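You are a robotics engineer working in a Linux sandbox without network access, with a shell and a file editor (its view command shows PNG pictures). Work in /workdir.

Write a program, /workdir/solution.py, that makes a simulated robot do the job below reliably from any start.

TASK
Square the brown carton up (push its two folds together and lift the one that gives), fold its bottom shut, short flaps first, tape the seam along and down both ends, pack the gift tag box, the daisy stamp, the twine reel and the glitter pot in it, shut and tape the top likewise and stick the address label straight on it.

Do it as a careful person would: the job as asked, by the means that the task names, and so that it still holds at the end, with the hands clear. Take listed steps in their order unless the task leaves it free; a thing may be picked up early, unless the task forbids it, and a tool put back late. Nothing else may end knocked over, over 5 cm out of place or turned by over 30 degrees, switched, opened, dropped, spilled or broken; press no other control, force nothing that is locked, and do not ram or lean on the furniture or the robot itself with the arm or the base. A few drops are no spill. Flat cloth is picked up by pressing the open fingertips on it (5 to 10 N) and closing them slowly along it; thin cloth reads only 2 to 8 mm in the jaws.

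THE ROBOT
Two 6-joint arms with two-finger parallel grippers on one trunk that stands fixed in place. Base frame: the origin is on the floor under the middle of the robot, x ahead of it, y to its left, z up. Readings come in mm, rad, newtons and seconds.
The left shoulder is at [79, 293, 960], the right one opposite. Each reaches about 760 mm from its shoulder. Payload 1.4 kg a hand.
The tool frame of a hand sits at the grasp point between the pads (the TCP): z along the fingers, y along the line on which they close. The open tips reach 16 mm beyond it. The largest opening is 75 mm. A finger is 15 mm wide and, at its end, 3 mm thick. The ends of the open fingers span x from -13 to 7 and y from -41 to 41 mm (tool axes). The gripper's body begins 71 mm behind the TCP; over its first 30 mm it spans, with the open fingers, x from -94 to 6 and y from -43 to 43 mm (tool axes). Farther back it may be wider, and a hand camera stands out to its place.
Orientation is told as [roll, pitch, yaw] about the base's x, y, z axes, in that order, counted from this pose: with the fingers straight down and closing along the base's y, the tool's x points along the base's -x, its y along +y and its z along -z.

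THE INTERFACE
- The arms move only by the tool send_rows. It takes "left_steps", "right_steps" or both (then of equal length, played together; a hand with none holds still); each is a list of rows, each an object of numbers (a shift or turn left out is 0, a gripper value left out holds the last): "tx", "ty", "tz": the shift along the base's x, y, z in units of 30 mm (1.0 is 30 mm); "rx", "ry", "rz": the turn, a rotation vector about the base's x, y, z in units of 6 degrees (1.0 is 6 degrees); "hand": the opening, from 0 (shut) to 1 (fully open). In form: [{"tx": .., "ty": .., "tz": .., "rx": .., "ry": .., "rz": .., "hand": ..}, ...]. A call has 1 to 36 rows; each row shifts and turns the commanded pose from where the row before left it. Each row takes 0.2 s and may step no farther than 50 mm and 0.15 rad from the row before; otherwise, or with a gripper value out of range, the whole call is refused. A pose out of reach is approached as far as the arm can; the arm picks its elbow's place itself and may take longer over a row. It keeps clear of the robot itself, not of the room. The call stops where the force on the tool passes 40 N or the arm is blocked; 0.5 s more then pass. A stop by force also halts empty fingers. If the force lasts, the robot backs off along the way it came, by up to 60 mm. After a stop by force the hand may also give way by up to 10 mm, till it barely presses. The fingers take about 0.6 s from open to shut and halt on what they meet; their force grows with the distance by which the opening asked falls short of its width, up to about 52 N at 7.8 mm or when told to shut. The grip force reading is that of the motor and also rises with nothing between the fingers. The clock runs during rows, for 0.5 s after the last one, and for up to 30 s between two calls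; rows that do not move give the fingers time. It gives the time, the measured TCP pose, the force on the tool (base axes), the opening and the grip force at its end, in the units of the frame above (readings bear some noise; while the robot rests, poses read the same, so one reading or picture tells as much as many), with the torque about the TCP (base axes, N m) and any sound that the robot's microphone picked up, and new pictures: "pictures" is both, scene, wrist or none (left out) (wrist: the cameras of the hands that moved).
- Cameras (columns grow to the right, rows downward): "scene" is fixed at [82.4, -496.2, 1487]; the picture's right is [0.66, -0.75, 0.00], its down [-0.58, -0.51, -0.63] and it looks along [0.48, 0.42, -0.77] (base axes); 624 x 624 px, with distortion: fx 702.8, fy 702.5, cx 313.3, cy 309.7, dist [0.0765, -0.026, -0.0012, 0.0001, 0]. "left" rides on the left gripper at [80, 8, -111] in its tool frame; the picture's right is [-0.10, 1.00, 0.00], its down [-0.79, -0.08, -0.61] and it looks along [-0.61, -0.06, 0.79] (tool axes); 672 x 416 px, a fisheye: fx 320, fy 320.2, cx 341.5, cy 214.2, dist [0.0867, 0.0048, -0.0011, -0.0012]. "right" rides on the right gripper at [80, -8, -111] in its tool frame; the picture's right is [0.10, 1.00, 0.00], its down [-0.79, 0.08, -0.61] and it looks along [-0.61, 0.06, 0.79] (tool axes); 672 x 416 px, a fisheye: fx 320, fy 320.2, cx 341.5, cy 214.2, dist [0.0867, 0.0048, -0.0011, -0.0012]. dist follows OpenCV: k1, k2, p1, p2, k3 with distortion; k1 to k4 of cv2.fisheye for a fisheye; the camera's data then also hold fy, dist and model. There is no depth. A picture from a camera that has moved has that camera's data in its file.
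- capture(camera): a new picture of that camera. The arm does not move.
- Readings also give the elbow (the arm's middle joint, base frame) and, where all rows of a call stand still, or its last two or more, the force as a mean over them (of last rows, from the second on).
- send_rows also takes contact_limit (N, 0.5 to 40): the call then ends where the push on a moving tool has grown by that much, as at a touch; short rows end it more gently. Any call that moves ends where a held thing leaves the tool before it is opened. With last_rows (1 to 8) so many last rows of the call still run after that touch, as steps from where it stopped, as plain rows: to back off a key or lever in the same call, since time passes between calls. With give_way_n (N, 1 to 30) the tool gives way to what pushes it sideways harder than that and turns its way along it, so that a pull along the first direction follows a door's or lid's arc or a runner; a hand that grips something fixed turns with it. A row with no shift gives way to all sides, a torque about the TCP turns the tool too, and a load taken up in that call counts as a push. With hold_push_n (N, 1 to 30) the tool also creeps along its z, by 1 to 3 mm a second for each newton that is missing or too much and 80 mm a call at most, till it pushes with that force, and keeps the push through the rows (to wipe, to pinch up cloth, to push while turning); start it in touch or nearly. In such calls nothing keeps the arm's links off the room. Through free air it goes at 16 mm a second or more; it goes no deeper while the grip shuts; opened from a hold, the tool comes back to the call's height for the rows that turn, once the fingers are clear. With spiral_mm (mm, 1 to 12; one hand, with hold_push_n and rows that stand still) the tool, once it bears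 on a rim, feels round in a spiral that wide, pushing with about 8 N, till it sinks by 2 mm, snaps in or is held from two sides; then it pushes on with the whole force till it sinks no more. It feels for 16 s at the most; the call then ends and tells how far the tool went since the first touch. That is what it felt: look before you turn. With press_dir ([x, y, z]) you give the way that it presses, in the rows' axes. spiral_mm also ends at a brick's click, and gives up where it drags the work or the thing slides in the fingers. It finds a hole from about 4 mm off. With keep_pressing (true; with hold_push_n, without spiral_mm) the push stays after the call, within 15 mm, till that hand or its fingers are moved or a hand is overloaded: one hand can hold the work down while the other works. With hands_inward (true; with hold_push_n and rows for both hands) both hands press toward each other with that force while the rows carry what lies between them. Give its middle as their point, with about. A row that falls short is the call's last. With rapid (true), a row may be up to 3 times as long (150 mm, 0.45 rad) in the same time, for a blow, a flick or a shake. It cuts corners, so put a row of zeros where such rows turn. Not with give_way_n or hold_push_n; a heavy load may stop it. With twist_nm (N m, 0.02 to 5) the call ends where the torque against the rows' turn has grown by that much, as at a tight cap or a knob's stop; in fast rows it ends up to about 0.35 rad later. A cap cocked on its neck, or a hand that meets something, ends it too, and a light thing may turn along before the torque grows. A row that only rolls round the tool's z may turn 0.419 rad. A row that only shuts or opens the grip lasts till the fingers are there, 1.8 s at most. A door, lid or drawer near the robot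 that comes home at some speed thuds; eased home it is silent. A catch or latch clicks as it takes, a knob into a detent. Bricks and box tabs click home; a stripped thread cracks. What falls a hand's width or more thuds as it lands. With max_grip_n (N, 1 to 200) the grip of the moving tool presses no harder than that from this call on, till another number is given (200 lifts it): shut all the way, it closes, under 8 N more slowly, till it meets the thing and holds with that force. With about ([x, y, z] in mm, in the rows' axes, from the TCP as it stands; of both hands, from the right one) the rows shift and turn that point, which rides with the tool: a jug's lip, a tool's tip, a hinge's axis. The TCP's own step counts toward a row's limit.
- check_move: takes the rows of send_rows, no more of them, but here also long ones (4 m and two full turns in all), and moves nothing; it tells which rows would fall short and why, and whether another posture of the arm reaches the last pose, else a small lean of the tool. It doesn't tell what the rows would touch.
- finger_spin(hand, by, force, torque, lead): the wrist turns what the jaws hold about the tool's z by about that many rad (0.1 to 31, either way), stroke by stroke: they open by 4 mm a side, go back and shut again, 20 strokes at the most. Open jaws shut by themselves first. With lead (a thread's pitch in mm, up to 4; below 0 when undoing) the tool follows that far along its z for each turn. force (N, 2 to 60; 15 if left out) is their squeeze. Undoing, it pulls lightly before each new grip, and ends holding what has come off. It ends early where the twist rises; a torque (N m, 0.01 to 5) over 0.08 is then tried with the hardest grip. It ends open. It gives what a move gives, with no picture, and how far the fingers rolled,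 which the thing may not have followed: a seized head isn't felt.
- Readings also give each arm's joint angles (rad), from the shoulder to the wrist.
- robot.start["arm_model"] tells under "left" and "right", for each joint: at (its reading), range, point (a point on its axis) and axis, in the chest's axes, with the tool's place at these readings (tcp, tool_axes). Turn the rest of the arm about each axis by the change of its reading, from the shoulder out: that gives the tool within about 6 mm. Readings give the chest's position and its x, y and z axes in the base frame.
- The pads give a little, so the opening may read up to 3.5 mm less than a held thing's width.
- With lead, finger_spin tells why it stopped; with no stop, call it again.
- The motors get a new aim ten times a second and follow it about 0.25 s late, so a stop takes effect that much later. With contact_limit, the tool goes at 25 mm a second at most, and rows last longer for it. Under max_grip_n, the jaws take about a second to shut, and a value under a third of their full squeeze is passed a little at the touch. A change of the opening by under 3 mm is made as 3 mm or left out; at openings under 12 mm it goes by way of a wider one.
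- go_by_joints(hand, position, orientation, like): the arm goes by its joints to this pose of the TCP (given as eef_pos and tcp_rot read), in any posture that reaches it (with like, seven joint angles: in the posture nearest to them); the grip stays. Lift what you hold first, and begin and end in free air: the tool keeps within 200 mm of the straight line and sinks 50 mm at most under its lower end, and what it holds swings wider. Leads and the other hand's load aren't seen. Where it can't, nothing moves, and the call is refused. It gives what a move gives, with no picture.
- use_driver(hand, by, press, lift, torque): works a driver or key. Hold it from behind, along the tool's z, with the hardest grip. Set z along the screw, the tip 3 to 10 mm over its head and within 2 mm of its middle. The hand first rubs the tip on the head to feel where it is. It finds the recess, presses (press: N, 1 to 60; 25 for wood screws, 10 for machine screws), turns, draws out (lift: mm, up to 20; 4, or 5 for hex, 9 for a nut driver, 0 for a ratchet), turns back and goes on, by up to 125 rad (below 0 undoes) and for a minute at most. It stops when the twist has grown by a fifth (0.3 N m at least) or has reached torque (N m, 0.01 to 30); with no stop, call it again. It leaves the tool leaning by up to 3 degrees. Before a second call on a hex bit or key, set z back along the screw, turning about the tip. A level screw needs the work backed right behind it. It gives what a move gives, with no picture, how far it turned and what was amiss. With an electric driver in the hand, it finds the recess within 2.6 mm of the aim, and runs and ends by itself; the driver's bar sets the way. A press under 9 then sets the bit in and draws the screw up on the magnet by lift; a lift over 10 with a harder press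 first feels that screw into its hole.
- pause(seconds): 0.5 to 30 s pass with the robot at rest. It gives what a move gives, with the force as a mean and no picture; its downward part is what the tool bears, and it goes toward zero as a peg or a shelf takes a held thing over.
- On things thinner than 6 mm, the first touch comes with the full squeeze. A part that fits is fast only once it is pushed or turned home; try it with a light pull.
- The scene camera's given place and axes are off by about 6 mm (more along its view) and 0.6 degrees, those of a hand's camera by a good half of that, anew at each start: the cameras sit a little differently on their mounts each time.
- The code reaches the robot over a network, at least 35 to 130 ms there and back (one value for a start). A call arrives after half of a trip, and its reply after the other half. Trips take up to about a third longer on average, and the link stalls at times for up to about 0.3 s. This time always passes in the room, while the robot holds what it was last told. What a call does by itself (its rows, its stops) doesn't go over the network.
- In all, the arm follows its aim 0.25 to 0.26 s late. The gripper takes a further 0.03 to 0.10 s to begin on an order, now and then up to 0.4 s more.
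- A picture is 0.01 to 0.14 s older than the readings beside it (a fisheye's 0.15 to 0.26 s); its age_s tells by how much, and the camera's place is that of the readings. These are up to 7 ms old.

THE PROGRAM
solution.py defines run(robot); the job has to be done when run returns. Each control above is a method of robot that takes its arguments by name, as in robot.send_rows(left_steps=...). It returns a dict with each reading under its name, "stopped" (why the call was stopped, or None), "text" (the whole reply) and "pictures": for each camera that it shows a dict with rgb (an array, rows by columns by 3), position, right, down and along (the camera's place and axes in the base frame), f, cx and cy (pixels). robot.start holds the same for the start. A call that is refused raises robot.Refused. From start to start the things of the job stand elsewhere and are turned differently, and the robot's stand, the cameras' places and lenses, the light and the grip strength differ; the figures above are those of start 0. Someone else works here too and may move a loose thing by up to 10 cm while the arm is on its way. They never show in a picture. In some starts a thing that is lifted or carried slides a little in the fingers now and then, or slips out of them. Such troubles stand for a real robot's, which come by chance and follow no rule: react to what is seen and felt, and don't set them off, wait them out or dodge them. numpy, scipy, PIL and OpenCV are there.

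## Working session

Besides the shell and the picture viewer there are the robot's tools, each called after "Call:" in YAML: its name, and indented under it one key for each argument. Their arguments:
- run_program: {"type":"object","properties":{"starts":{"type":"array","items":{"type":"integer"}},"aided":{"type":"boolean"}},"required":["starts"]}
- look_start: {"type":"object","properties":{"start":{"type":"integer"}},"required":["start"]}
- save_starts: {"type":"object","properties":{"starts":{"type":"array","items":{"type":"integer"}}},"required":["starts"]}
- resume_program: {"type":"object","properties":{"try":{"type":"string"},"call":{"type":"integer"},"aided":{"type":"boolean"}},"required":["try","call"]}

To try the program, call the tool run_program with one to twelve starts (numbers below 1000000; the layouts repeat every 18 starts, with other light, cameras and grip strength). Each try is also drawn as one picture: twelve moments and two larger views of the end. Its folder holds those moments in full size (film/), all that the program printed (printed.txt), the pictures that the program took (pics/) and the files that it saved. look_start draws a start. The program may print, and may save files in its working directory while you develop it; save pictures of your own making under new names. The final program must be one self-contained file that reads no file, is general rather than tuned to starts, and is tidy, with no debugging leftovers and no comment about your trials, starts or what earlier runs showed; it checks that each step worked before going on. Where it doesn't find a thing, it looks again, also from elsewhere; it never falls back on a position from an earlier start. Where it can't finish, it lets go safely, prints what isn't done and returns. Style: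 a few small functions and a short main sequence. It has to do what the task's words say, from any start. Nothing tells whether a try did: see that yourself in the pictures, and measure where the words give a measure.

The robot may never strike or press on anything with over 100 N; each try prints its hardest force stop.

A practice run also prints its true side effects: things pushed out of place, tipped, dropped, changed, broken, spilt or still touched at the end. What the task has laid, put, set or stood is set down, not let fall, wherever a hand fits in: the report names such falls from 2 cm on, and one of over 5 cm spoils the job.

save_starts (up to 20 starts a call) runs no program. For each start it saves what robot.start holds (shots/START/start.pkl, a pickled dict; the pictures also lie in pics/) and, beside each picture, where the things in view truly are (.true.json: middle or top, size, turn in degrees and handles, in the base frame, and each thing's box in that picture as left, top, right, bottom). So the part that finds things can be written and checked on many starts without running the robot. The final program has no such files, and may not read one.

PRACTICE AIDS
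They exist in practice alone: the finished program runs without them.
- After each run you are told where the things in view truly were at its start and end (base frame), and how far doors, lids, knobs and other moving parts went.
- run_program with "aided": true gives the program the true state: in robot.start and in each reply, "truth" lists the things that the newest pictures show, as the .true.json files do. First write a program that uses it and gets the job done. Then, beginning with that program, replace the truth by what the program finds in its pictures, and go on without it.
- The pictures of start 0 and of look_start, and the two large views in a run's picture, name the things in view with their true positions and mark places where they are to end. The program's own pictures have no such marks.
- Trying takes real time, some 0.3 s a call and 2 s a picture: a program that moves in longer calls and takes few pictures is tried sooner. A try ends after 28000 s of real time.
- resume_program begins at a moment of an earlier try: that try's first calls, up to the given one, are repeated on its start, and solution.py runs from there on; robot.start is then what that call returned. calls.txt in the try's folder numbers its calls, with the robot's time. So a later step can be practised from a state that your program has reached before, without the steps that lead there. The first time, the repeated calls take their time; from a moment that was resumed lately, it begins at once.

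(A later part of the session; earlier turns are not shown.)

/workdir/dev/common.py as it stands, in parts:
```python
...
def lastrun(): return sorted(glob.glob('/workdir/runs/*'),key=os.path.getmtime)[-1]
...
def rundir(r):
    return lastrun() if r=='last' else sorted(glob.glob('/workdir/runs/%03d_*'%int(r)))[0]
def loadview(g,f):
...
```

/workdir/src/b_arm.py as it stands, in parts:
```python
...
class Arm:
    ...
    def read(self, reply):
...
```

```bash
cd /workdir; cat > lg.sh <<'E'
#!/bin/bash
# lg.sh RUN[:start] [from call] [to call]
r=${1%%:*}; s=${1#*:}; [ "$s" = "$1" ] && s='*'
if [ "$r" = last ]; then d=$(ls -dt /workdir/runs/*_start$s | head -1); else d=$(ls -d /workdir/runs/$(printf %03d $((10#$r)))_start$s | head -1); fi; echo $d
awk -v a=${2:-0} -v b=${3:-99999} -F'[][]' '/^\[/{n=$2+0} n>=a&&n<=b' $d/log.txt | sed 's/array//g; s/np.float64//g; s/  */ /g; s/\[ /[/g; s/\.0,/,/g; s/\. / /g; s/\.\]/]/g' | cut -c1-${W:-260}
E
python3 - <<'E'
p='/workdir/dev/common.py';s=open(p).read()
s=s.replace("""    return lastrun() if r=='last' else sorted(glob.glob('/workdir/runs/%03d_*'%int(r)))[0]""","""    r,s=(str(r).split(':')+['*'])[:2]
    return sorted(glob.glob('/workdir/runs/%s_start%s'%('*' if r=='last' else '%03d'%int(r),s)),key=os.path.getmtime)[-1]""")
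open(p,'w').write(s)
E
./lg.sh 89:16; ./lg.sh 89:0
```

```text
/workdir/runs/089_start16
[0] CHECKPOINT 0 t 0 real 0 cpu 1
[0] ===== measure the cameras and arms
[28] [2.6 2 2.1 1.3 2.4 1 1.6]
[28] [2.5 2.1 2.1 1.3 2.1 1.1 1.6]
[28] left 8 7 [-0.1 -0.6 0 1.6 2.2 -2.2] [6.1 -3.2 3 ] [-5.3 -1.4 -0.9]
[55] [2.5 3.5 1.2 3.9 28.3 2.8 1.7 1.8]
[55] [2.5 2.5 1.8 3.1 1.9 1.5 2.3]
[55] right 8 7 [0.3 -0.3 -0.6 -3.2 -1.3 2.3] [3.4 -1.8 4 ] [-25.6 -2.3 1.3]
[56] CHECKPOINT 1 t 79.1 real 103 cpu 10
[56] ===== find the things
[59] HOOK FAILED Traceback (most recent call last):
 File "solution.py", line 2140, in g
 try: return f(rig, *a, **k)
 ~^^^^^^^^^^^^^^
 File "solution.py", line 2185, in noted
 keep(rig, view, 'find_' + name.split()[-1], name=name, place=place, score=score)
 ~~~~^^^^^^^^^^^^^^^^^^^^^^^^^^^^^^^^^^^^^^^^^^^^^^^^^^^^^^^^^^^^^^^^^^^^^^^^^^^^
TypeError: keep() got multiple values for argument 'name'

[60] HOOK FAILED Traceback (most recent call last):
 File "solution.py", line 2140, in g
 try: return f(rig, *a, **k)
 ~^^^^^^^^^^^^^^
 File "solution.py", line 2185, in noted
 keep(rig, view, 'find_' + name.split()[-1], name=name, place=place, score=score)
 ~~~~^^^^^^^^^^^^^^^^^^^^^^^^^^^^^^^^^^^^^^^^^^^^^^^^^^^^^^^^^^^^^^^^^^^^^^^^^^^^
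TypeError: keep() got multiple values for argument 'name'

[61] HOOK FAILED Traceback (most recent call last):
 File "solution.py", line 2140, in g
 try: return f(rig, *a, **k)
 ~^^^^^^^^^^^^^^
 File "solution.py", line 2185, in noted
 keep(rig, view, 'find_' + name.split()[-1], name=name, place=place, score=score)
 ~~~~^^^^^^^^^^^^^^^^^^^^^^^^^^^^^^^^^^^^^^^^^^^^^^^^^^^^^^^^^^^^^^^^^^^^^^^^^^^^
TypeError: keep() got multiple values for argument 'name'

[62] HOOK FAILED Traceback (most recent call last):
 File "solution.py", line 2140, in g
 try: return f(rig, *a, **k)
 ~^^^^^^^^^^^^^^
 File "solution.py", line 2185, in noted
 keep(rig, view, 'find_' + name.split()[-1], name=name, place=place, score=score)
 ~~~~^^^^^^^^^^^^^^^^^^^^^^^^^^^^^^^^^^^^^^^^^^^^^^^^^^^^^^^^^^^^^^^^^^^^^^^^^^^^
TypeError: keep() got multiple values for argument 'name'

[63] HOOK FAILED Traceback (most recent call last):
 File "solution.py", line 2140, in g
 try: return f(rig, *a, **k)
 ~^^^^^^^^^^^^^^
 File "solution.py", line 2185, in noted
 keep(rig, view, 'find_' + name.split()[-1], name=name, place=place, score=score)
 ~~~~^^^^^^^^^^^^^^^^^^^^^^^^^^^^^^^^^^^^^^^^^^^^^^^^^^^^^^^^^^^^^^^^^^^^^^^^^^^^
TypeError: keep() got multiple values for argument 'name'

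[64] HOOK FAILED Traceback (most recent call last):
 File "solution.py", line 2140, in g
 try: return f(rig, *a, **k)
 ~^^^^^^^^^^^^^^
 File "solution.py", line 2185, in noted
 keep(rig, view, 'find_' + name.split()[-1], name=name, place=place, score=score)
 ~~~~^^^^^^^^^^^^^^^^^^^^^^^^^^^^^^^^^^^^^^^^^^^^^^^^^^^^^^^^^^^^^^^^^^^^^^^^^^^^
TypeError: keep() got multiple values for argument 'name'

[65] HOOK FAILED Traceback (most recent call last):
 File "solution.py", line 2140, in g
 try: return f(rig, *a, **k)
 ~^^^^^^^^^^^^^^
 File "solution.py", line 2185, in noted
 keep(rig, view, 'find_' + name.split()[-1], name=name, place=place, score=score)
 ~~~~^^^^^^^^^^^^^^^^^^^^^^^^^^^^^^^^^^^^^^^^^^^^^^^^^^^^^^^^^^^^^^^^^^^^^^^^^^^^
TypeError: keep() got multiple values for argument 'name'

[65] CHECKPOINT 2 t 82.6 real 118 cpu 11
[65] ===== open the carton
[66] fit 18 244 2
[66] located [414.2 -213.1 747.3] shear -85.9 moved [15.6 0.1] err [-10.8 3.4 -0.2] 0.0 tilt 0 flaps [0.8 0.7 1 0.8] 
[66] rehearsed trial [0] 0.2
[66] plan right 104.1 4.1 erect/open_up
[66] plan left 100.2 0.2 erect/open_up
[66] strength 14.0 20.0
[70] fit 18 90 0
[70] approach [1.6 0.1]
[76] [427 -131 744] -91.0 1 open [-1.9 26.8 10.3] [0.1 -21.3 -0.5]
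[77] [431 -128 766] -88.0 13 open [-5 17.4 10 ] [0.5 -15 0.3]
[78] [429 -124 774] -88.0 17 open [0.1 6.8 -3.5] [-0.6 -7.8 1.2]
[79] [433 -117 789] -86.0 26 open [-6.5 24.5 22.6] [4 -14.7 4.6]
[80] STOPPED stopped in row 4 (left hand): the force on the tool passed its limit at 40 N (the readings are from after the stop); the commanded pose is now the measured one erect/open_up
[80] TROUBLE a hand was stopped: stopped in row 4 (left hand): the force on the tool passed its limit at 40 N (the readings are from after the stop); the commanded pose is now the measured one persist/erect/open_up/go/expect
[81] [429 -130 742] -89.0 0 trouble
[88] fit 18 253 1
[88] located [420.5 -226 747.3] shear -85.9 moved [14.3 0.7] err [-10.4 3.5 -0.2] -0.3 tilt 0 flaps [0.9 0.7 1.3 1 ] 
[88] rehearsed trial [0] 0.2
[88] plan right 100.8 5.8 erect/open_up
[88] plan left 100.2 0.2 erect/open_up
[88] strength 13.0 17.0
[92] fit 18 137 0
[92] approach [0.4 0.1]
[95] [431 -142 743] -90.0 0 open [-4.4 25.8 11.2] [-0.1 -18.6 -1.4]
[96] [433 -145 742] -89.0 0 lw36 open [-2 15.4 10.6] [0 -11.7 3.4]
[97] [432 -148 742] -88.0 0 lw50 open [2 4.8 -4.4] [-2.4 -5 1.2]
[98] [432 -206 746] -87.0 2 lw101 open [-0.4 1.5 0.5] [1.8 -2.5 -0.1]
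[99] [430 -208 744] -89.0 1 lw40 open [0.1 0.6 1 ] [-3.6 3.3 0.6]
[101] fit 18 99 2
[104] fit 18 193 9
[104] located [420.2 -264.9 790.9] shear -50.2 moved [3.5 0.6] err [-10 2.1 -0.2] 0.2 tilt 0 flaps [-1 3.4 -1 -1.2] 
[104] CHECKPOINT 3 t 169.5 real 231 cpu 19
[104] ===== stand it up
[105] fit 18 198 5
[105] located [420.2 -264.8 790.9] shear -50.2 moved [0 0] err [-10 2.1 -0.2] 0.2 tilt 0 flaps [-1 3.4 -1 -1.7] 
[105] rehearsed stand_up [0] 4.0
[105] plan left 97.3 4.0 stand/stand_up
[109] fit 18 176 6
[109] approach [0.1 0 ]
[111] pinched [2.6]
[115] CHECKPOINT 4 t 200.2 real 266 cpu 22
[115] ===== square it
[116] fit 18 69 184
[116] fit 114 207 17
[116] located [464 -107.4 867 ] shear -58.1 moved [50.9 5.8] err [-13.1 5.5 0 ] -0.5 tilt 91 flaps [7.2 -6.6 1.2 -8.3] bb-3 lw32
[116] rehearsed trial [0] 1.9
[116] plan left 95.2 1.9 square_up/square
[116] plan right 96.7 4.8 square_up/square
[121] fit 18 186 6
[121] approach [3.1 0.6]
[123] pinched [2.6, 2.6]
[129] fit 18 199 9
[129] located [417.9 -115 867 ] shear -1.3 moved [4.2 1.3] err [-11.2 -0.1 1 ] -0.1 tilt 90 flaps [2 -3.5 -2.9 -1 ] bb-3 lw88
[129] CHECKPOINT 5 t 230.5 real 316 cpu 29
[129] ===== fold the bottom's short flaps
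[130] fit 18 202 6
[130] located [417.8 -115 867 ] shear -1.3 moved [0.1 0 ] err [-11.3 -0.2 1 ] -0.1 tilt 90 flaps [1.9 -3.4 -3 -0.9] bb-3 lw88
[130] rehearsed trial [0] 2.7
[131] fit 18 202 6
[131] located [417.8 -115 867 ] shear -1.3 moved [0.1 0 ] err [-11.2 -0.1 1 ] -0.1 tilt 90 flaps [1.8 -3.4 -2.9 -0.8] bb-3 lw88
[131] plan right 103.5 9.1 fold_shorts/fold_both_shorts/fold_short/hold
[135] fit 18 211 4
[135] approach [0.2 0.1]
[137] pinched [2.6]
[137] plan left 75.8 2.7 fold_shorts/fold_both_shorts/fold_short/sweep
[140] [347 -125 866] -78.0 90 bb-3 lw85 l [-0.2 -0.3 -1.1] [0 0 0] r [-1.7 -1.3 -2.7] [-0.3 2 -11 ]
[141] [333 -128 866] -70.0 90 lb10 bb-3 lw77 l [1.9 -0 1.7] [0.5 -3.5 -1.2] r [-1.8 -1.1 -2.8] [-0.7 5.2 -11.4]
[144] [315 -139 868] -58.0 90 bb-3 lw65 l [4.8 -2.2 1.9] [1.7 -4.3 -1.9] r [-3 0.7 -2.7] [-0.9 4.9 -12.5]
[147] [315 -146 872] -57.0 88 rb6 bb-4 lw62 l [6.2 -5.1 -7.6] [3.8 -7.8 -6 ] r [-5.5 11 -2.9] [-1.8 6.7 -13.4]
[150] [311 -147 871] -53.0 88 rb5 bb-6 lw56 l [17.4 -9 -16.7] [3.2 -6.5 -8 ] r [-5.3 10.6 -2.3] [-3 9.4 -14.1]
[153] [298 -152 866] -42.0 90 bb-3 bt2 lw49 l [-4.8 6.4 9.4] [0.4 -2.4 -0.1] r [-6.7 -4 -3.6] [-4.1 7.6 -13.9]
[156] [297 -153 866] -42.0 90 lw49 l [0.5 0.3 1.9] [-1.2 1.5 2.3] r [-5.8 -4.2 -3.3] [-5.4 4.7 -13.9]
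[159] [295 -155 866] -42.0 90 bb2 lw49 l [-1.1 -3.9 -7.3] [-0.2 -0.8 -2.3] r [-5.1 -2.7 -3.2] [-5.6 2 -13.2]
[162] [286 -167 866] -35.0 90 bb3 bt-2 lw42 l [-2.6 9.3 -20.9] [0.6 -0.7 -8.4] r [-3.2 -0.8 -2.5] [-5.4 0.2 -13.1]
[165] [287 -167 867] -37.0 90 bt-3 lw43 l [-0.3 -7.7 19 ] [0.9 -1.2 -2.6] r [-3 1.8 -3.2] [-5 -0.4 -13.8]
[167] [287 -167 867] -37.0 90 bt-3 lw43 folded
[173] fit 18 121 82
[173] fit 114 121 82
[175] fit 18 127 173
[175] fit 114 127 173
[175] TROUBLE the carton is not to be seen as it should stand persist/fold_shorts/fold_both_shorts/locate/expect
[176] [316 -140 866] -58.0 90 lw65 trouble
[183] fit 18 142 161
[183] fit 114 142 161
[184] fit 18 126 174
[184] fit 114 126 174
[184] TROUBLE the carton is not to be seen as it should stand persist/fold_shorts/locate/expect
[185] [316 -140 866] -58.0 90 lw65 trouble
[192] fit 18 140 162
[192] fit 114 140 162
[193] fit 18 140 163
[193] fit 114 140 163
[193] TROUBLE the carton is not to be seen as it should stand persist/fold_shorts/locate/expect
[194] [316 -140 866] -58.0 90 lw65 trouble
[200] GAVE UP fold the bottom's short flaps
/workdir/runs/089_start0
[0] CHECKPOINT 0 t 0 real 0 cpu 1
[0] ===== measure the cameras and arms
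[28] [2.7 2.7 1.8 3 1.5 0.8 30.2 2.2]
[28] [2 5.4 2.6 3.5 1.8 2.9 3.2]
[28] left 8 7 [0.3 -0.5 0 -0.6 -0.6 -1.7] [-3.9 0.2 -2.9] [-6.3 -13.3 -1.4]
[55] [2.3 28 1.2 2.3 3.2 3 1.1 2 ]
[55] [1.9 0.6 2.4 3.1 2.8 1.4 1.6]
[55] right 8 7 [0.2 -0.7 0.1 -0.3 -1.2 -3 ] [0.6 -0.3 -5.7] [-3.7 -10.7 -0.4]
[56] CHECKPOINT 1 t 74.0 real 100 cpu 10
[56] ===== find the things
[60] HOOK FAILED Traceback (most recent call last):
 File "solution.py", line 2140, in g
 try: return f(rig, *a, **k)
 ~^^^^^^^^^^^^^^
 File "solution.py", line 2185, in noted
 keep(rig, view, 'find_' + name.split()[-1], name=name, place=place, score=score)
 ~~~~^^^^^^^^^^^^^^^^^^^^^^^^^^^^^^^^^^^^^^^^^^^^^^^^^^^^^^^^^^^^^^^^^^^^^^^^^^^^
TypeError: keep() got multiple values for argument 'name'

[61] HOOK FAILED Traceback (most recent call last):
 File "solution.py", line 2140, in g
 try: return f(rig, *a, **k)
 ~^^^^^^^^^^^^^^
 File "solution.py", line 2185, in noted
 keep(rig, view, 'find_' + name.split()[-1], name=name, place=place, score=score)
 ~~~~^^^^^^^^^^^^^^^^^^^^^^^^^^^^^^^^^^^^^^^^^^^^^^^^^^^^^^^^^^^^^^^^^^^^^^^^^^^^
TypeError: keep() got multiple values for argument 'name'

[62] HOOK FAILED Traceback (most recent call last):
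 File "solution.py", line 2140, in g
 try: return f(rig, *a, **k)
 ~^^^^^^^^^^^^^^
 File "solution.py", line 2185, in noted
 keep(rig, view, 'find_' + name.split()[-1], name=name, place=place, score=score)
 ~~~~^^^^^^^^^^^^^^^^^^^^^^^^^^^^^^^^^^^^^^^^^^^^^^^^^^^^^^^^^^^^^^^^^^^^^^^^^^^^
TypeError: keep() got multiple values for argument 'name'

[63] HOOK FAILED Traceback (most recent call last):
 File "solution.py", line 2140, in g
 try: return f(rig, *a, **k)
 ~^^^^^^^^^^^^^^
 File "solution.py", line 2185, in noted
 keep(rig, view, 'find_' + name.split()[-1], name=name, place=place, score=score)
 ~~~~^^^^^^^^^^^^^^^^^^^^^^^^^^^^^^^^^^^^^^^^^^^^^^^^^^^^^^^^^^^^^^^^^^^^^^^^^^^^
TypeError: keep() got multiple values for argument 'name'

[64] HOOK FAILED Traceback (most recent call last):
 File "solution.py", line 2140, in g
 try: return f(rig, *a, **k)
 ~^^^^^^^^^^^^^^
 File "solution.py", line 2185, in noted
 keep(rig, view, 'find_' + name.split()[-1], name=name, place=place, score=score)
 ~~~~^^^^^^^^^^^^^^^^^^^^^^^^^^^^^^^^^^^^^^^^^^^^^^^^^^^^^^^^^^^^^^^^^^^^^^^^^^^^
TypeError: keep() got multiple values for argument 'name'

[65] HOOK FAILED Traceback (most recent call last):
 File "solution.py", line 2140, in g
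 try: return f(rig, *a, **k)
 ~^^^^^^^^^^^^^^
 File "solution.py", line 2185, in noted
 keep(rig, view, 'find_' + name.split()[-1], name=name, place=place, score=score)
 ~~~~^^^^^^^^^^^^^^^^^^^^^^^^^^^^^^^^^^^^^^^^^^^^^^^^^^^^^^^^^^^^^^^^^^^^^^^^^^^^
TypeError: keep() got multiple values for argument 'name'

[66] HOOK FAILED Traceback (most recent call last):
 File "solution.py", line 2140, in g
 try: return f(rig, *a, **k)
 ~^^^^^^^^^^^^^^
 File "solution.py", line 2185, in noted
 keep(rig, view, 'find_' + name.split()[-1], name=name, place=place, score=score)
 ~~~~^^^^^^^^^^^^^^^^^^^^^^^^^^^^^^^^^^^^^^^^^^^^^^^^^^^^^^^^^^^^^^^^^^^^^^^^^^^^
TypeError: keep() got multiple values for argument 'name'

[66] CHECKPOINT 2 t 78.4 real 114 cpu 11
[66] ===== open the carton
[67] fit 18 164 11
[67] located [468.9 -188.2 746.4] shear -86.5 moved [14.7 17.1] flaps [-0 -0 -0.5 0.7] 
[67] rehearsed trial [0] 0.2
[67] plan right 103.0 5.0 erect/open_up
[67] plan left 100.2 0.2 erect/open_up
[67] strength 15.0 25.0
[71] fit 18 46 2
[71] fit 114 46 2
[71] approach None
[75] open [3 18.6 7.9] [-10.5 -20.1 -0.8]
[76] lw37 open [4.4 11.4 11.1] [1.6 -9.5 2.5]
[77] lw48 open [-1.9 8.5 -2.4] [-2.8 -5.8 -0.6]
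[78] lw101 open [0 2.1 0.7] [-5.3 -2.5 -0.2]
[79] lw40 open [-2.3 0.9 1.2] [0.3 0.9 1.7]
[81] fit 18 35 40
[81] fit 114 45 21
[84] fit 18 120 1
[84] located [454.1 -225.5 791.2] shear -49.9 moved [3.8 0.9] err [-3.5 -12.2 -0.3] -0.2 tilt 0 flaps [-1.7 -0 0.6 0.8] 
[84] CHECKPOINT 3 t 129.3 real 186 cpu 25
[84] ===== stand it up
[85] fit 18 119 1
[85] located [454.3 -225.7 791 ] shear -50.0 moved [0.3 0 ] err [-3.3 -12.3 -0.3] -0.2 tilt 0 flaps [-1.8 0 0.4 0.4] 
[85] rehearsed stand_up [0] 3.0
[85] plan right 99.3 3.0 stand/stand_up
[88] fit 18 159 10
[88] approach [0.8 0.2]
[90] pinched [2.7]
[94] CHECKPOINT 4 t 155.3 real 221 cpu 27
[94] ===== square it
[95] fit 18 35 93
[95] fit 114 59 66
[98] fit 18 35 138
[98] fit 114 50 64
[98] TROUBLE the carton is not to be seen as it should stand persist/square_up/locate/expect
[99] [349 -60 742] -88.0 0 bb-5 trouble
[106] fit 18 38 139
[106] fit 114 58 66
[107] fit 18 36 142
[107] fit 114 71 94
[107] TROUBLE the carton is not to be seen as it should stand persist/square_up/locate/expect
[108] [349 -60 742] -88.0 0 bb-5 trouble
[115] fit 18 37 139
[115] fit 114 68 94
[116] fit 18 37 138
[116] fit 114 66 96
[116] TROUBLE the carton is not to be seen as it should stand persist/square_up/locate/expect
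[117] [349 -60 742] -88.0 0 bb-5 trouble
[123] GAVE UP square it
```

```bash
cd /workdir; sed -i "s/keep(rig, view, 'find_' + name.split()\[-1\], name=name,/keep(rig, view, 'find_' + name.split()[-1], thing=name,/" dev/harness.py; grep -n "def fold_short" -A32 v/src_088/f*.py | cut -d- -f3- | cut -c1-220; grep -n "def stand_up" -A32 v/src_088/f*.py | cut -d- -f3- | cut -c1-220; ./lg.sh 89:3 66 | grep -v "fit\|^ \|^$\|Type" | head -60
```

```text
233:def fold_short(rig, arm, carton, side, press):





carton.flap("short", side, angles)[:, :3, 1] * np.interp(angles, (0, 15, 90), (0, 3.5, 4.5))[:, None]
 pushes * (1, 1, 0) - press * Z
2], other: [(other.goal, push) for push in backing[1:-2]]})


2:], other: [other.goal] * 2}, speed=12)







1) for yaw in range(0, 91, 10)] + list(itertools.product(range(-60, 61, 30), range(-40, 41, 10)))

np.r_[45, np.zeros(5), 45][:, None] * Z)







6 * Z)]}, speed=12)



137:def stand_up(rig, carton, goal):

1, end=-1) @ pose(FLAP * Z * (carton.folds["long", -1, -1] < 45)))[:3, 3])


 90)) @ inv(edge))

15, -25, -35, -45), (-10, 0, 10), (-40, 0, 40), range(-50, 51, 10), (0, 180)):
 first) * tilts / 90)
45, 0, 8], [-10, 0, -0.5 * abs(first)], [0, 0, 0]) @ start[:3, :3].T) @ flaps[:3]
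1] = flaps[-1] @ pose((0, 0, 65))











1.5 * Z) for T in plan[7:-1]], plan[-2]]}, speed=12)

1]}, speed=15)




20 * Z)



/workdir/runs/089_start3
[66] HOOK FAILED Traceback (most recent call last):
[66] CHECKPOINT 2 t 79.1 real 112 cpu 11
[66] ===== open the carton
[67] located [494.2 -146.4 746.7] shear -86.3 moved [16.9 7.6] err [9.5 3.5 -0.2] 0.3 tilt 0 flaps [-0.9 2.6 -2.9 1.9] 
[67] rehearsed trial [0] 1.1
[67] plan right 103.5 3.5 erect/open_up
[67] plan left 97.3 1.1 erect/open_up
[67] strength 16.0 21.0
[71] approach [1.2 0.1]
[77] [497 -62 743] -98.0 0 open [1.2 25.2 10.3] [-0.3 -22.3 -2.4]
[78] [498 -60 764] -97.0 13 open [-1.9 14 11 ] [-1.1 -15.6 2.1]
[79] [498 -56 772] -98.0 17 open [4.8 6.3 -3.6] [-0.6 -10.5 0.1]
[80] [501 -52 786] -98.0 25 open [-5.3 16.6 13.8] [-5.6 -14.2 4.8]
[81] [492 -114 742] -97.0 0 open [-3 2.2 1.7] [-1.4 0.2 1.1]
[86] located [491 -187.2 746.6] shear -86.3 moved [44.5 0.3] err [8.9 2.7 -0.2] -0.4 tilt 0 flaps [-1.1 3.2 -3.5 1.9] 
[86] TROUBLE the carton did not open persist/erect/expect
[87] [492 -114 742] -97.0 0 trouble
[94] located [491 -187.3 746.7] shear -86.3 moved [0.1 0 ] err [8.9 2.6 -0.2] -0.4 tilt 0 flaps [-1.2 3.5 -3.7 2 ] 
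[94] rehearsed trial [0] 0.2
[94] plan right 101.2 4.2 erect/open_up
[94] plan left 100.2 0.2 erect/open_up
[94] strength 15.0 20.0
[98] approach None
[104] [495 -107 743] -97.0 1 open [-0.1 23.9 9.3] [-2.6 -21 -2.8]
[105] [499 -108 742] -95.0 0 lw41 open [-0.3 13.9 8.7] [-1.3 -9.9 2.2]
[106] [496 -111 743] -96.0 1 lw53 open [2.4 5.1 -3.6] [3.1 -6.7 1.3]
[107] [485 -172 748] -97.0 3 lw104 open [3.5 -0.4 -0.9] [-4.1 -2.5 -0.3]
[108] [484 -173 745] -97.0 2 lw42 open [-3.2 1.8 0.4] [0.6 0.6 1.8]
[113] located [485.2 -228.9 794 ] shear -47.1 moved [2.9 0.5] err [8 -0.1 -0.2] 0.1 tilt 0 flaps [1.3 4.7 -2.5 0 ] 
[113] CHECKPOINT 3 t 176.4 real 240 cpu 23
[113] ===== stand it up
[114] located [485.1 -228.9 793.9] shear -47.1 moved [0 0.1] err [7.9 -0.1 -0.2] 0.1 tilt 0 flaps [1.2 5 -3 0 ] 
[114] rehearsed stand_up [0] 6.0
[114] plan left 99.7 6.0 stand/stand_up
[119] approach [1.1 0.4]
[121] pinched [2.7]
[125] CHECKPOINT 4 t 205.6 real 275 cpu 25
[125] ===== square it
[126] located [469.8 -46.6 867 ] shear -49.5 moved [76.8 3.1] err [3.2 0.6 -6 ] -1.4 tilt 94 flaps [0.7 4.1 -1.9 2.8] lw39
[126] rehearsed trial [0] 3.1
[126] plan left 95.8 3.4 square_up/square
[126] plan right 98.1 6.5 square_up/square
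[132] approach [5.6 0.3]
[134] pinched [2.7, 2.7]
[140] located [402 -88.9 867 ] shear -3.6 moved [3.9 1.8] err [7.4 1.6 1 ] -1.2 tilt 90 flaps [0.8 -3.9 -1.1 -0.5] lw86
[140] CHECKPOINT 5 t 237.9 real 324 cpu 33
[140] ===== fold the bottom's short flaps
[141] located [402 -88.7 867 ] shear -3.6 moved [0.2 0 ] err [7.5 1.8 1 ] -1.2 tilt 90 flaps [0.8 -4.1 -1 -0.5] lw86
[141] rehearsed trial [0] 3.0
[142] located [402.1 -88.7 867 ] shear -3.6 moved [0 0] err [7.5 1.8 1 ] -1.2 tilt 90 flaps [0.9 -4.1 -1 -0.6] lw86
[142] plan right 103.8 9.4 fold_shorts/fold_both_shorts/fold_short/hold
[146] approach [0.1 0 ]
[148] pinched [2.7]
[148] plan left 77.3 3.0 fold_shorts/fold_both_shorts/fold_short/sweep
[151] [316 -101 866] -74.0 90 lw84 l [0.6 1.8 -2.1] [0 0 0] r [-0.1 -3.3 -1.6] [-0.4 2 -11 ]
[152] [309 -103 866] -70.0 90 lb11 lw80 l [2.3 -0.9 3.3] [0.7 -3.1 -1.2] r [0.3 -3.2 -0.7] [-0.8 4.9 -11.3]
[153] [281 -119 866] -52.0 90 lw62 l [4.9 -0.2 0.3] [0.8 -2.8 -1.8] r [-0.2 -3.4 -0.9] [-0.7 4.3 -11.4]
[156] [278 -121 866] -49.0 90 lw58 l [-8.6 5.6 4.7] [0.4 -1.1 -1.2] r [-1.4 -2.2 -1.8] [-0.8 3.5 -11.6]
[159] [274 -125 866] -46.0 90 lw55 l [2.3 -2 2.6] [-0.7 -0.4 -0.4] r [-0.9 -2.4 -1 ] [-0.7 1.9 -12.1]
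```

View /workdir/runs/089_start16/film.png

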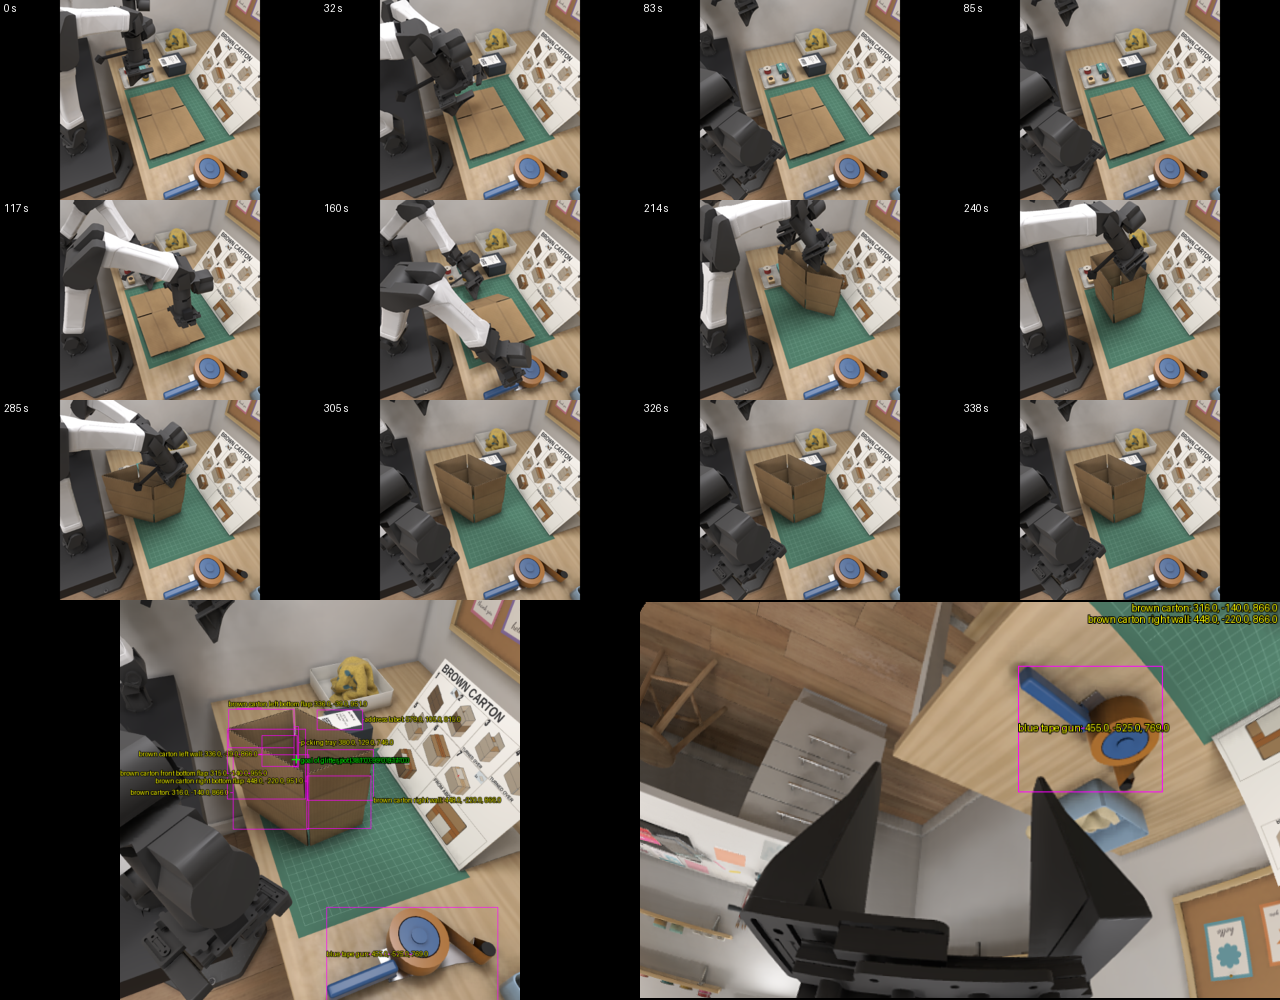

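```bash
cd /workdir; ls v/src_088; sed -n '/^def fold_short/,/^def bend_long/p;/^def stand_up/,/^def pinches/p;/^def square/,/^def sweep/p' v/src_088/f*.py; ls runs | sed -n '50,75p' | tr '\n' ' '; sed -n '/^def job/,/^def run/p' runs/069_start16/solution.py | head -60; sed 's/array//g; s/  */ /g' runs/069_start16/log.txt | cut -c1-200 | head -70
```

```text
a_geom.py
b_arm.py
b_room.py
c_rig.py
d_mat.py
e_cal.py
e_find.py
f_carton.py
g_gun.py
h_pack.py
i_label.py
y_job.py
def stand_up(rig, carton, goal):
    """Takes the lying carton by its upper flap and rolls it upright over its far lower edge."""
    edge = pose((inv(carton.T) @ carton.flap("long", -1, end=-1) @ pose(FLAP * Z * (carton.folds["long", -1, -1] < 45)))[:3, 3])
    tilts = vec(0, 0, 0, 12, 25, 38, 48, 58, 68, 79, 90, 90)
    start = carton.T @ edge @ pose(R=turn(Y, 90))
    stages = carton.moved(slide(start, goal @ edge, np.minimum(tilts / 75, 1)) @ pose(R=turn(Y, tilts - 90)) @ inv(edge))
    paths, costs = [], []
    for first, last, along, yaw, roll in itertools.product((-15, -25, -35, -45), (-10, 0, 10), (-40, 0, 40), range(-50, 51, 10), (0, 180)):
        flaps = stages.flap("long", 1, first + (last - first) * tilts / 90)
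        flaps[:3] = pose(vec([-45, 0, 8], [-10, 0, -0.5 * abs(first)], [0, 0, 0]) @ start[:3, :3].T) @ flaps[:3]
        flaps[-1] = flaps[-1] @ pose((0, 0, 65))
        paths.append(flaps @ pose((along, 0, 42), turn(Y, yaw) @ turn(X, 180) @ turn(Z, roll)))
        costs.append((abs(first) + abs(last) + abs(along) / 2 + abs(yaw) / 2) / 12)
    options = {arm: best(rig, arm, np.array(paths), stages.blocks(but=[("long", 1, 1)]), np.r_[0.8, 0.8, np.zeros(8), 0.6, 0.6], np.array(costs)) for arm in rig.arms}
    arm = max(options, key=lambda arm: options[arm][0])
    plan = feasible(arm, *options[arm])
    rig.rest(rig.other(arm), carton.blocks())
    rig.grip({arm: 0.8})
    rig.travel(arm, plan[0], carton.blocks(), within=2)
    rig.follow({arm: plan[1:3]}, speed=10)
    rig.grip({arm: 0}, rows=5)
    snap(rig, "pinched")
    rig.follow({arm: [*plan[3:7], *[(T, -1.5 * Z) for T in plan[7:-1]], plan[-2]]}, speed=12)
    rig.grip({arm: 0.6})
    rig.move({arm: plan[-1]}, speed=15)
    carton.T = goal


def lifted(T):
    return pose(40 * Z) @ T @ pose(-20 * Z)


def pinches(rig, arm, stages, kind, side, things=()):
def square(rig, carton, spot, over=57):
    """Takes both short flaps, bends the carton past square so that it stays square, and sets it on the spot."""
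    shears = np.r_[[carton.shear] * 2, np.linspace(carton.shear, over, 7), over / 2, 0, 0, 0]
    places = slide(carton.T @ pose(R=turn(Z, carton.shear / 2)), spot, np.r_[0, 0, 0, 0.4, 0.8, np.ones(8)]) @ pose(R=turn(Z, -shears / 2))
    places[:, 2, 3] += np.r_[0, 0, np.full(9, 10), -3, -3]
    stages = carton.moved(places, shears)
    plans = {arm: pinches(rig, arm, stages, "short", -arm.sign) for arm in rig.arms}
    pinch(rig, carton, plans)
    rig.follow({arm: plan[2:9] for arm, plan in plans.items()}, speed=12)
    snap(rig, "over")
    rig.follow({arm: plan[9:-1] for arm, plan in plans.items()}, speed=12)
    carton.T, carton.shear = spot, 0.0


def hold_flap(rig, arm, carton, kind, side, spot=None):
    """Pinches an upright flap, to hold the carton by. Returns the way on which the hand can draw it to a spot."""
    stages = carton.moved(slide(carton.T, carton.T if spot is None else spot, (0, 0, 0.25, 0.5, 0.75, 1, 1)))
    plan = pinches(rig, arm, stages, kind, side)
    pinch(rig, carton, {arm: plan})
    return plan[2:-1]


def sweep(rig, arm, carton, kind, side, angles, things, radius=58):
def fold_short(rig, arm, carton, side, press):
    """Sweeps a short flap down into the carton and lets its crease set, while the other hand holds the carton."""
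    angles = np.r_[0, np.linspace(0, 150, 10), 112, 90]
    plan, other = sweep(rig, arm, carton, "short", side, angles, arm_blocks(rig.other(arm))), rig.other(arm)
    rig.grip({arm: 0})
    rig.travel(arm, plan[0], carton.blocks(), within=2)
    pushes = -carton.flap("short", side, angles)[:, :3, 1] * np.interp(angles, (0, 15, 90), (0, 3.5, 4.5))[:, None]
    backing = 2 * carton.wall("short", side)[:3, 1] - pushes * (1, 1, 0) - press * Z
    rig.work({arm: list(zip(plan, pushes))[1:-2], other: [(other.goal, push) for push in backing[1:-2]]})
    rig.take(rig.robot.pause(seconds=5))
    snap(rig, "folded")
    rig.follow({arm: plan[-2:], other: [other.goal] * 2}, speed=12)
    carton.folds["short", side, 1] = 88


def bend_long(rig, carton, side):
050_start16 051_start16 052_start16 053_start16 054_start16 055_start16 056_start16 057_start16 058_start16 059_start16 060_start16 061_start16 062_start16 063_start16 064_start16 065_start16 066_start16 067_start16 068_start16 069_start16 070_start16 071_start16 072_start16 073_start16 074_start16 075_start16 def job(rig):
    L,R=rig.arms
    if stage(rig,'open'):
        L.accept();R.accept()
        rig.G=flat_pose(446,-527,0,769)
        furnish(rig,rig.G,flat_pose(570,103,0,815),flat_pose(371,123,0),flat_pose(659,-195,0))
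        rig.A=free_spot(rig,(400,-80),lambda p:R.bearing(p)-20,127)
        rig.B=free_spot(rig,(450,-70),lambda p:R.bearing(p)+27,127)
        front,_=truth_front(rig)
        open_up(rig,front)
        rig.carton=c=lying(*truth_front(rig))
        stand_up(rig,c,rig.A@pose(R=turn(Z,-c.shear/3)))
        locate(rig,c)
    c=rig.carton
    if stage(rig,'square'):
        square(rig,c,rig.A)
        let_go(rig,L)
        locate(rig,c)
    if stage(rig,'fold'):
        fold_end(rig,c,rig.B)
    if stage(rig,'long'):
        for side in (1,-1):
            fold_long(rig,c,side)
            locate(rig,c)
        rig.rest(L,c.blocks())
    if stage(rig,'gun'):
        rig.g1,rig.G2=plan_regrasp(rig,rig.G)
        lift_gun(rig,rig.G,rig.g1,c.blocks());lay_gun(rig,rig.G2,rig.g1,c.blocks());lift_gun(rig,rig.G2,WORK_GRIP,c.blocks())
    if stage(rig,'tape'):
        tape(rig,c)
        lay_gun(rig,rig.G2,WORK_GRIP,c.blocks())
        rig.rest(R,c.blocks())
        snap(rig,'taped');locate(rig,c)
        aim_camera(rig,L,apply(c.T,(0,108,30)),200,c.blocks(),apply(c.T,(0,-1,-.5))-c.T[:3,3]);snap(rig,'end',L);rig.rest(L,c.blocks())
    if stage(rig,'tip'):
        tip_over(rig,c,rig.A)
        locate(rig,c)
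    if stage(rig,'stand'):
        rig.P=free_spot(rig,(430,-240),R.bearing,53)
        stand_up(rig,c,rig.P);locate(rig,c);snap(rig,'stood')
    if stage(rig,'pack'):
        rig.rest(R,c.blocks());rig.rest(L,c.blocks())
        places,packed=truth_goods(rig),{}
        for n in GOODS:
            pack(rig,R,c,n,places,packed);locate(rig,c);note(truth_goods(rig).get(n))
    stage(rig,'top')
def run(robot):
[250] CHECKPOINT tape t 0
[252] choose left 8 of 20 mark 4.9 cost 0.0 along [ 73.2 -65.9 -17.4] cam [-12.9 11.6 -98.5]
[261] [0. 0. 0.] roller [ 2.5 -124.4 11.2] th 267 F [ 3.8 -1. -3.1] ([410.0, -187.0, 866.0], -41.0, 90) 
[262] [-0. 0. -0.6] roller [ 2.5 -122.7 10. ] th 267 F [ 5. -1.2 -4.4] ([410.0, -187.0, 866.0], -41.0, 90) 
[263] [-0.1 -0.1 -1. ] roller [ 2.6 -122.9 9.8] th 267 F [ 2.3 -0.8 -2.7] ([410.0, -187.0, 866.0], -41.0, 90) 
[264] [-5.4 4.5 -1.4] roller [ 0.6 -121.2 7.3] th 268 F [ 8.7 -5.1 -2.1] ([411.0, -186.0, 866.0], -40.0, 90) rip
[265] [-5.3 4.6 -1.7] roller [ -6.2 -121.6 25.8] th 265 F [ 8.4 -5.8 -6.6] ([411.0, -187.0, 868.0], -40.0, 90) rip
[266] [-5.4 5.1 -0.6] roller [ -3.8 -121.6 32.9] th 264 F [ 6.2 -6.7 -6.5] ([412.0, -187.0, 869.0], -40.0, 90) 
[267] [-5.2 5.6 -0.3] roller [ -3.2 -121.2 33.4] th 264 F [ 3.8 -5.5 -8.1] ([413.0, -186.0, 870.0], -40.0, 90) 
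[268] [ 0.2 1.3 -0. ] roller [ 0.6 -121.1 38.6] th 264 F [-1.1 -1.3 -5.1] ([412.0, -186.0, 866.0], -40.0, 90) 
[269] wall ([412.0, -186.0, 866.0], -40.0, 90) lb89 fb46 bb46 lt-1 ft0 bt1 lw87 bw93 | L [369.6 -56.6 888.8] [-2.1 1.5 1.2] R [ 565.5 -203.4 1093.9] [-1.1 -1.3 -5.1]
[271] locate [ 455. -131.5 866. ] h 50.0 shear -2.6 moved 4.1 2.0 tilt 90
[271] choose left 13 of 22 mark 6.2 cost 3.2 along [ 43.9 -36.9 -81.9] cam [-62.8 52.7 -57.4]
[274] [412.0, -185.0, 866.0] -40.0 90 lb89 fb49 bb52 rb89 lw87 l [3.1 0.2 1.3] [ 0. 0. -2.]
[276] [412.0, -185.0, 866.0] -40.0 90 lb89 fb70 bb72 rb89 lw87 l [ 1.5 1. -2.6] [ 0.4 -0.3 -5.8]
[277] [412.0, -184.0, 866.0] -40.0 90 lb90 fb87 bb87 rb90 lw87 l [ 1.5 1. -3.8] [ 0. 0. -7.]
[278] [412.0, -184.0, 866.0] -40.0 90 lb90 fb90 bb90 rb90 lw87 l [ 0.5 0.4 -1.1] [ 0. 0. -11.]
[279] [0. 0. 0.] roller [ 2.6 -124. 59.4] th 260 F [-1.8 -1.1 -7.6] ([412.0, -184.0, 866.0], -40.0, 90) 
[280] [-0.3 -0.3 0.1] roller [ 3. -114.4 71.5] th 258 F [ 4.7 -1.2 -3.2] ([412.0, -184.0, 866.0], -40.0, 90) 
[281] [-0.5 -0.5 -0.2] roller [ -1.5 -114.5 67.4] th 258 F [ 5.2 0.2 -2.5] ([412.0, -184.0, 866.0], -40.0, 90) 
[282] [-0.4 -0.2 -3.3] roller [ -3.4 -95.3 59.6] th 257 F [ 6.9 -1.3 -0.6] ([412.0, -184.0, 866.0], -40.0, 90) rip
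[283] [-0.1 0. -3.1] roller [ -2.7 -95.1 59.7] th 257 F [ 4.2 -0.9 -0.3] ([412.0, -184.0, 866.0], -40.0, 90) 
[284] [ 0.1 0.2 -2.9] roller [ -2.6 -95. 59.7] th 257 F [ 3.9 -0.2 -1.6] ([412.0, -184.0, 866.0], -40.0, 90) 
[285] [ 0.2 0.3 -10.3] roller [ -2. -95.7 62.1] th 256 F [ 0.5 -0.7 5. ] ([412.0, -184.0, 866.0], -40.0, 90) 
[286] corner ([412.0, -184.0, 866.0], -40.0, 90) lb90 fb90 bb90 rb90 lt-0 ft1 lw87 bw93 | L [402.1 -89.2 924.5] [-0.1 0. 12.5] R [ 531.8 -168.7 1117.3] [ 0.5 -0.7 5. ]
[289] [-0.3 0.2 -8.5] roller [ -3.1 -54.4 61.8] th 250 F [ 2.6 -0.7 2.4] ([412.0, -185.0, 866.0], -40.0, 90) rip
[290] [-0. 0.5 -7.8] roller [-3.1 -8.3 63.1] th 245 F [ 4. -1.3 3.7] ([412.0, -184.0, 866.0], -40.0, 90) rip, rip
[291] [ 0.4 0.7 -7.8] roller [-2.7 37.2 63.1] th 239 F [3.7 0.1 3.6] ([412.0, -184.0, 866.0], -40.0, 90) rip
[292] [ 1. 1. -8.7] roller [-1.2 80.1 64.1] th 233 F [3.2 0.6 4.4] ([412.0, -184.0, 866.0], -40.0, 90) rip, rip
[293] along ([412.0, -184.0, 866.0], -40.0, 90) lb90 fb90 bb90 rb90 lt-0 lw87 bw93 rw87 | L [ 286. 339.3 1016.7] [ 2.4 -0.8 1.2] R [ 340.4 -7.6 1098.5] [3.2 0.6 4.4]
[293] choose left 247 of 30780 mark 4.3 cost 11.9 along [ -0. -64.3 -76.6] cam [-96.6 19.8 -16.6]
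[293] steady at [41. 53.3 56. ] 7.485338880451749
[299] [411.0, -186.0, 866.0] -40.0 90 lb90 bb90 fb90 rb90 lw87 l [ 6.4 -3.2 1.9] [ 1.3 -1. -5.1]
[302] [411.0, -186.0, 866.0] -40.0 90 lb90 bb90 fb90 rb90 lw87 l [ 6. -1.8 -0.1] [ 2.4 -1.9 -18.6]
[303] steady ([411.0, -186.0, 866.0], -40.0, 90) lb90 bb90 fb90 rb90 lt-0 bt0 lw87 bw93 | L [434.5 -64.1 922.1] [ 1.3 0.1 20.5] R [ 339.4 -6.7 1098. ] [ 2.9 -0.5 3.8]
[304] [-0.3 0.3 -7.9] roller [-3.5 92.1 64. ] th 229 F [ 0.8 -2.4 1.2] ([411.0, -186.0, 866.0], -40.0, 90) rip
[305] [-0.2 0.7 -8.3] roller [-3.4 92.6 63.4] th 229 F [ 0.5 -2.3 3. ] ([411.0, -186.0, 866.0], -40.0, 90) 
[306] [-0. 1. -8.5] roller [-2. 94.1 64.5] th 229 F [ 0.2 -1.4 1.8] ([411.0, -186.0, 866.0], -40.0, 90) 
[307] [ 0.2 1.4 -2.6] roller [ 0.8 114.4 56.4] th 230 F [-0.7 0.6 -4.5] ([411.0, -186.0, 866.0], -40.0, 90) 
[308] [ 0.5 0.8 -2.1] roller [ 0.8 113.6 56.9] th 230 F [ 0.2 0.5 -2.6] ([411.0, -186.0, 866.0], -40.0, 90) 
[309] [ 0.7 0.2 -1.5] roller [ 0.4 108.3 59.8] th 229 F [-2.7 -1.3 -5.3] ([411.0, -186.0, 866.0], -40.0, 90) 
[310] [ 0.6 -0.2 0.9] roller [ 4. 112.6 76.8] th 226 F [ 0.6 -2. -7.3] ([411.0, -186.0, 866.0], -40.0, 90) 
[311] [-0.2 0.2 0.1] roller [ 3.4 117.1 72.6] th 226 F [ 0.8 -0.6 -4. ] ([411.0, -186.0, 866.0], -40.0, 90) 
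[312] [-0.5 0.4 -0.6] roller [ 2.2 119.6 67.6] th 227 F [-0.7 -1.1 -3.2] ([411.0, -186.0, 866.0], -40.0, 90) 
[313] [-0.4 0.2 -1.4] roller [ -4.1 126.7 32.7] th 226 F [ 0.2 -1.5 -0.8] ([411.0, -186.0, 866.0], -40.0, 90) 
[314] [ 0. 0.3 -1.2] roller [ -4.2 124.2 35.2] th 226 F [ 0.8 -0.5 -6.2] ([411.0, -186.0, 866.0], -40.0, 90) 
[315] [ 0.4 0.6 -1.2] roller [ -2.3 124.4 36.5] th 226 F [ 0.6 0.7 -4.6] ([411.0, -186.0, 866.0], -40.0, 90) 
[316] [ 4.6 -3.9 0. ] roller [ 1.8 119. 43.5] th 225 F [-5.3 6.4 -2.5] ([411.0, -186.0, 866.0], -40.0, 90) rip
[317] [ 4.9 -3.7 -0.6] roller [ 2.3 118.6 43.7] th 225 F [-5.3 2.7 -1.7] ([411.0, -186.0, 866.0], -40.0, 90) 
[318] [ 5. -3.6 -1.2] roller [ 2.9 118.4 43.7] th 225 F [-4.8 5.5 -2.2] ([411.0, -186.0, 866.0], -40.0, 90) 
[319] [ 4.9 -3.5 -2.1] roller [ -1.4 119.2 4.7] th 224 F [-3.4 3.9 -0.9] ([411.0, -186.0, 866.0], -40.0, 90) rip
[320] [ 5. -3.4 -2.1] roller [ -1.7 119.2 3.7] th 224 F [-3.5 1.5 -1.5] ([411.0, -186.0, 866.0], -40.0, 90) 
[321] [ 4.9 -3.3 -2. ] roller [ -2.4 118.6 3.1] th 224 F [-2.3 3.4 -2.7] ([411.0, -186.0, 866.0], -40.0, 90) 
[322] down ([411.0, -186.0, 866.0], -40.0, 90) lb90 bb90 fb90 rb90 lt-0 bt-0 lw87 bw93 | L [434.4 -64.1 921.7] [ 1. -0.3 17.5] R [ 291.4 33.4 1021.5] [-2.3 3.4 -2.7]
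[323] [ 3.8 -3.2 0. ] roller [ -0.9 124.8 4.3] th 240 F [-5. 4.8 -4.7] ([411.0, -186.0, 866.0], -40.0, 90) snap
[324] [ 4.6 -3.1 -0.4] roller [ -0.1 124.8 5.9] th 240 F [-5.4 5.7 -6.8] ([412.0, -186.0, 866.0], -40.0, 90) 
[325] [ 5.4 -3. -1.1] roller [ -1.5 120.9 5.4] th 240 F [-4.6 3.8 -6.9] ([417.0, -188.0, 866.0], -38.0, 90) 
[326] [ 4.5 -1.4 -1.5] roller [ 1.7 125.9 8.7] th 255 F [-9. 0.8 -5.9] ([417.0, -188.0, 866.0], -38.0, 90) 
[327] [ 4.6 -1.5 -1.8] roller [ 1.8 125.8 9.2] th 255 F [-8. 2.5 -5.8] ([418.0, -187.0, 866.0], -38.0, 90) 
[328] [ 4.6 -1.5 -1.9] roller [ 2.2 125.7 9. ] th 255 F [-8.6 2.5 -1.8] ([418.0, -187.0, 866.0], -38.0, 90) 
[329] [ 2.2 0.3 -2. ] roller [ -1.5 137.3 16.2] th 253 F [ 1.5 -0.7 -8. ] ([418.0, -187.0, 866.0], -38.0, 90) 
[330] [ 1.5 0.9 -1.9] roller [ -0.9 140.6 16.9] th 253 F [ 2. 0. -7.5] ([418.0, -187.0, 866.0], -38.0, 90) 
[331] [ 1.2 1.5 -2.1] roller [ -0.1 147.3 16.5] th 254 F [ 0.1 -1.4 -6.3] ([418.0, -187.0, 866.0], -38.0, 90) 
[332] cut ([418.0, -187.0, 866.0], -38.0, 90) lb90 bb90 fb90 rb90 lt-0 bt0 lw88 bw92 | L [437. -65.1 922.8] [-0.6 1.1 17.6] R [ 340.9 -6.7 1071.1] [ 0.1 -1.4 -6.3]
[343] taped ([418.0, -188.0, 866.0], -38.0, 90) fb90 lw88 | L [ 282.1 339.6 1013.7] [1.9 0.6 0.4] R [ 176.2 -499.3 1018. ] [ 2.7 -1.4 2.4]
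[344] locate [ 458.8 -131.6 866. ] h 52.0 shear -2.5 moved 3.9 2.0 tilt 90
[348] end ([418.0, -188.0, 866.0], -38.0, 90) lb90 fb90 bb90 rb90 lt-0 ft1 bt0 lw88 bw92 | L [352.5 -45.3 967.7] [-1. 0.3 0. ] R [ 175.5 -499.2 1017.8] [2. 0.1 1.4]
[349] CHECKPOINT tip t 561.4
```

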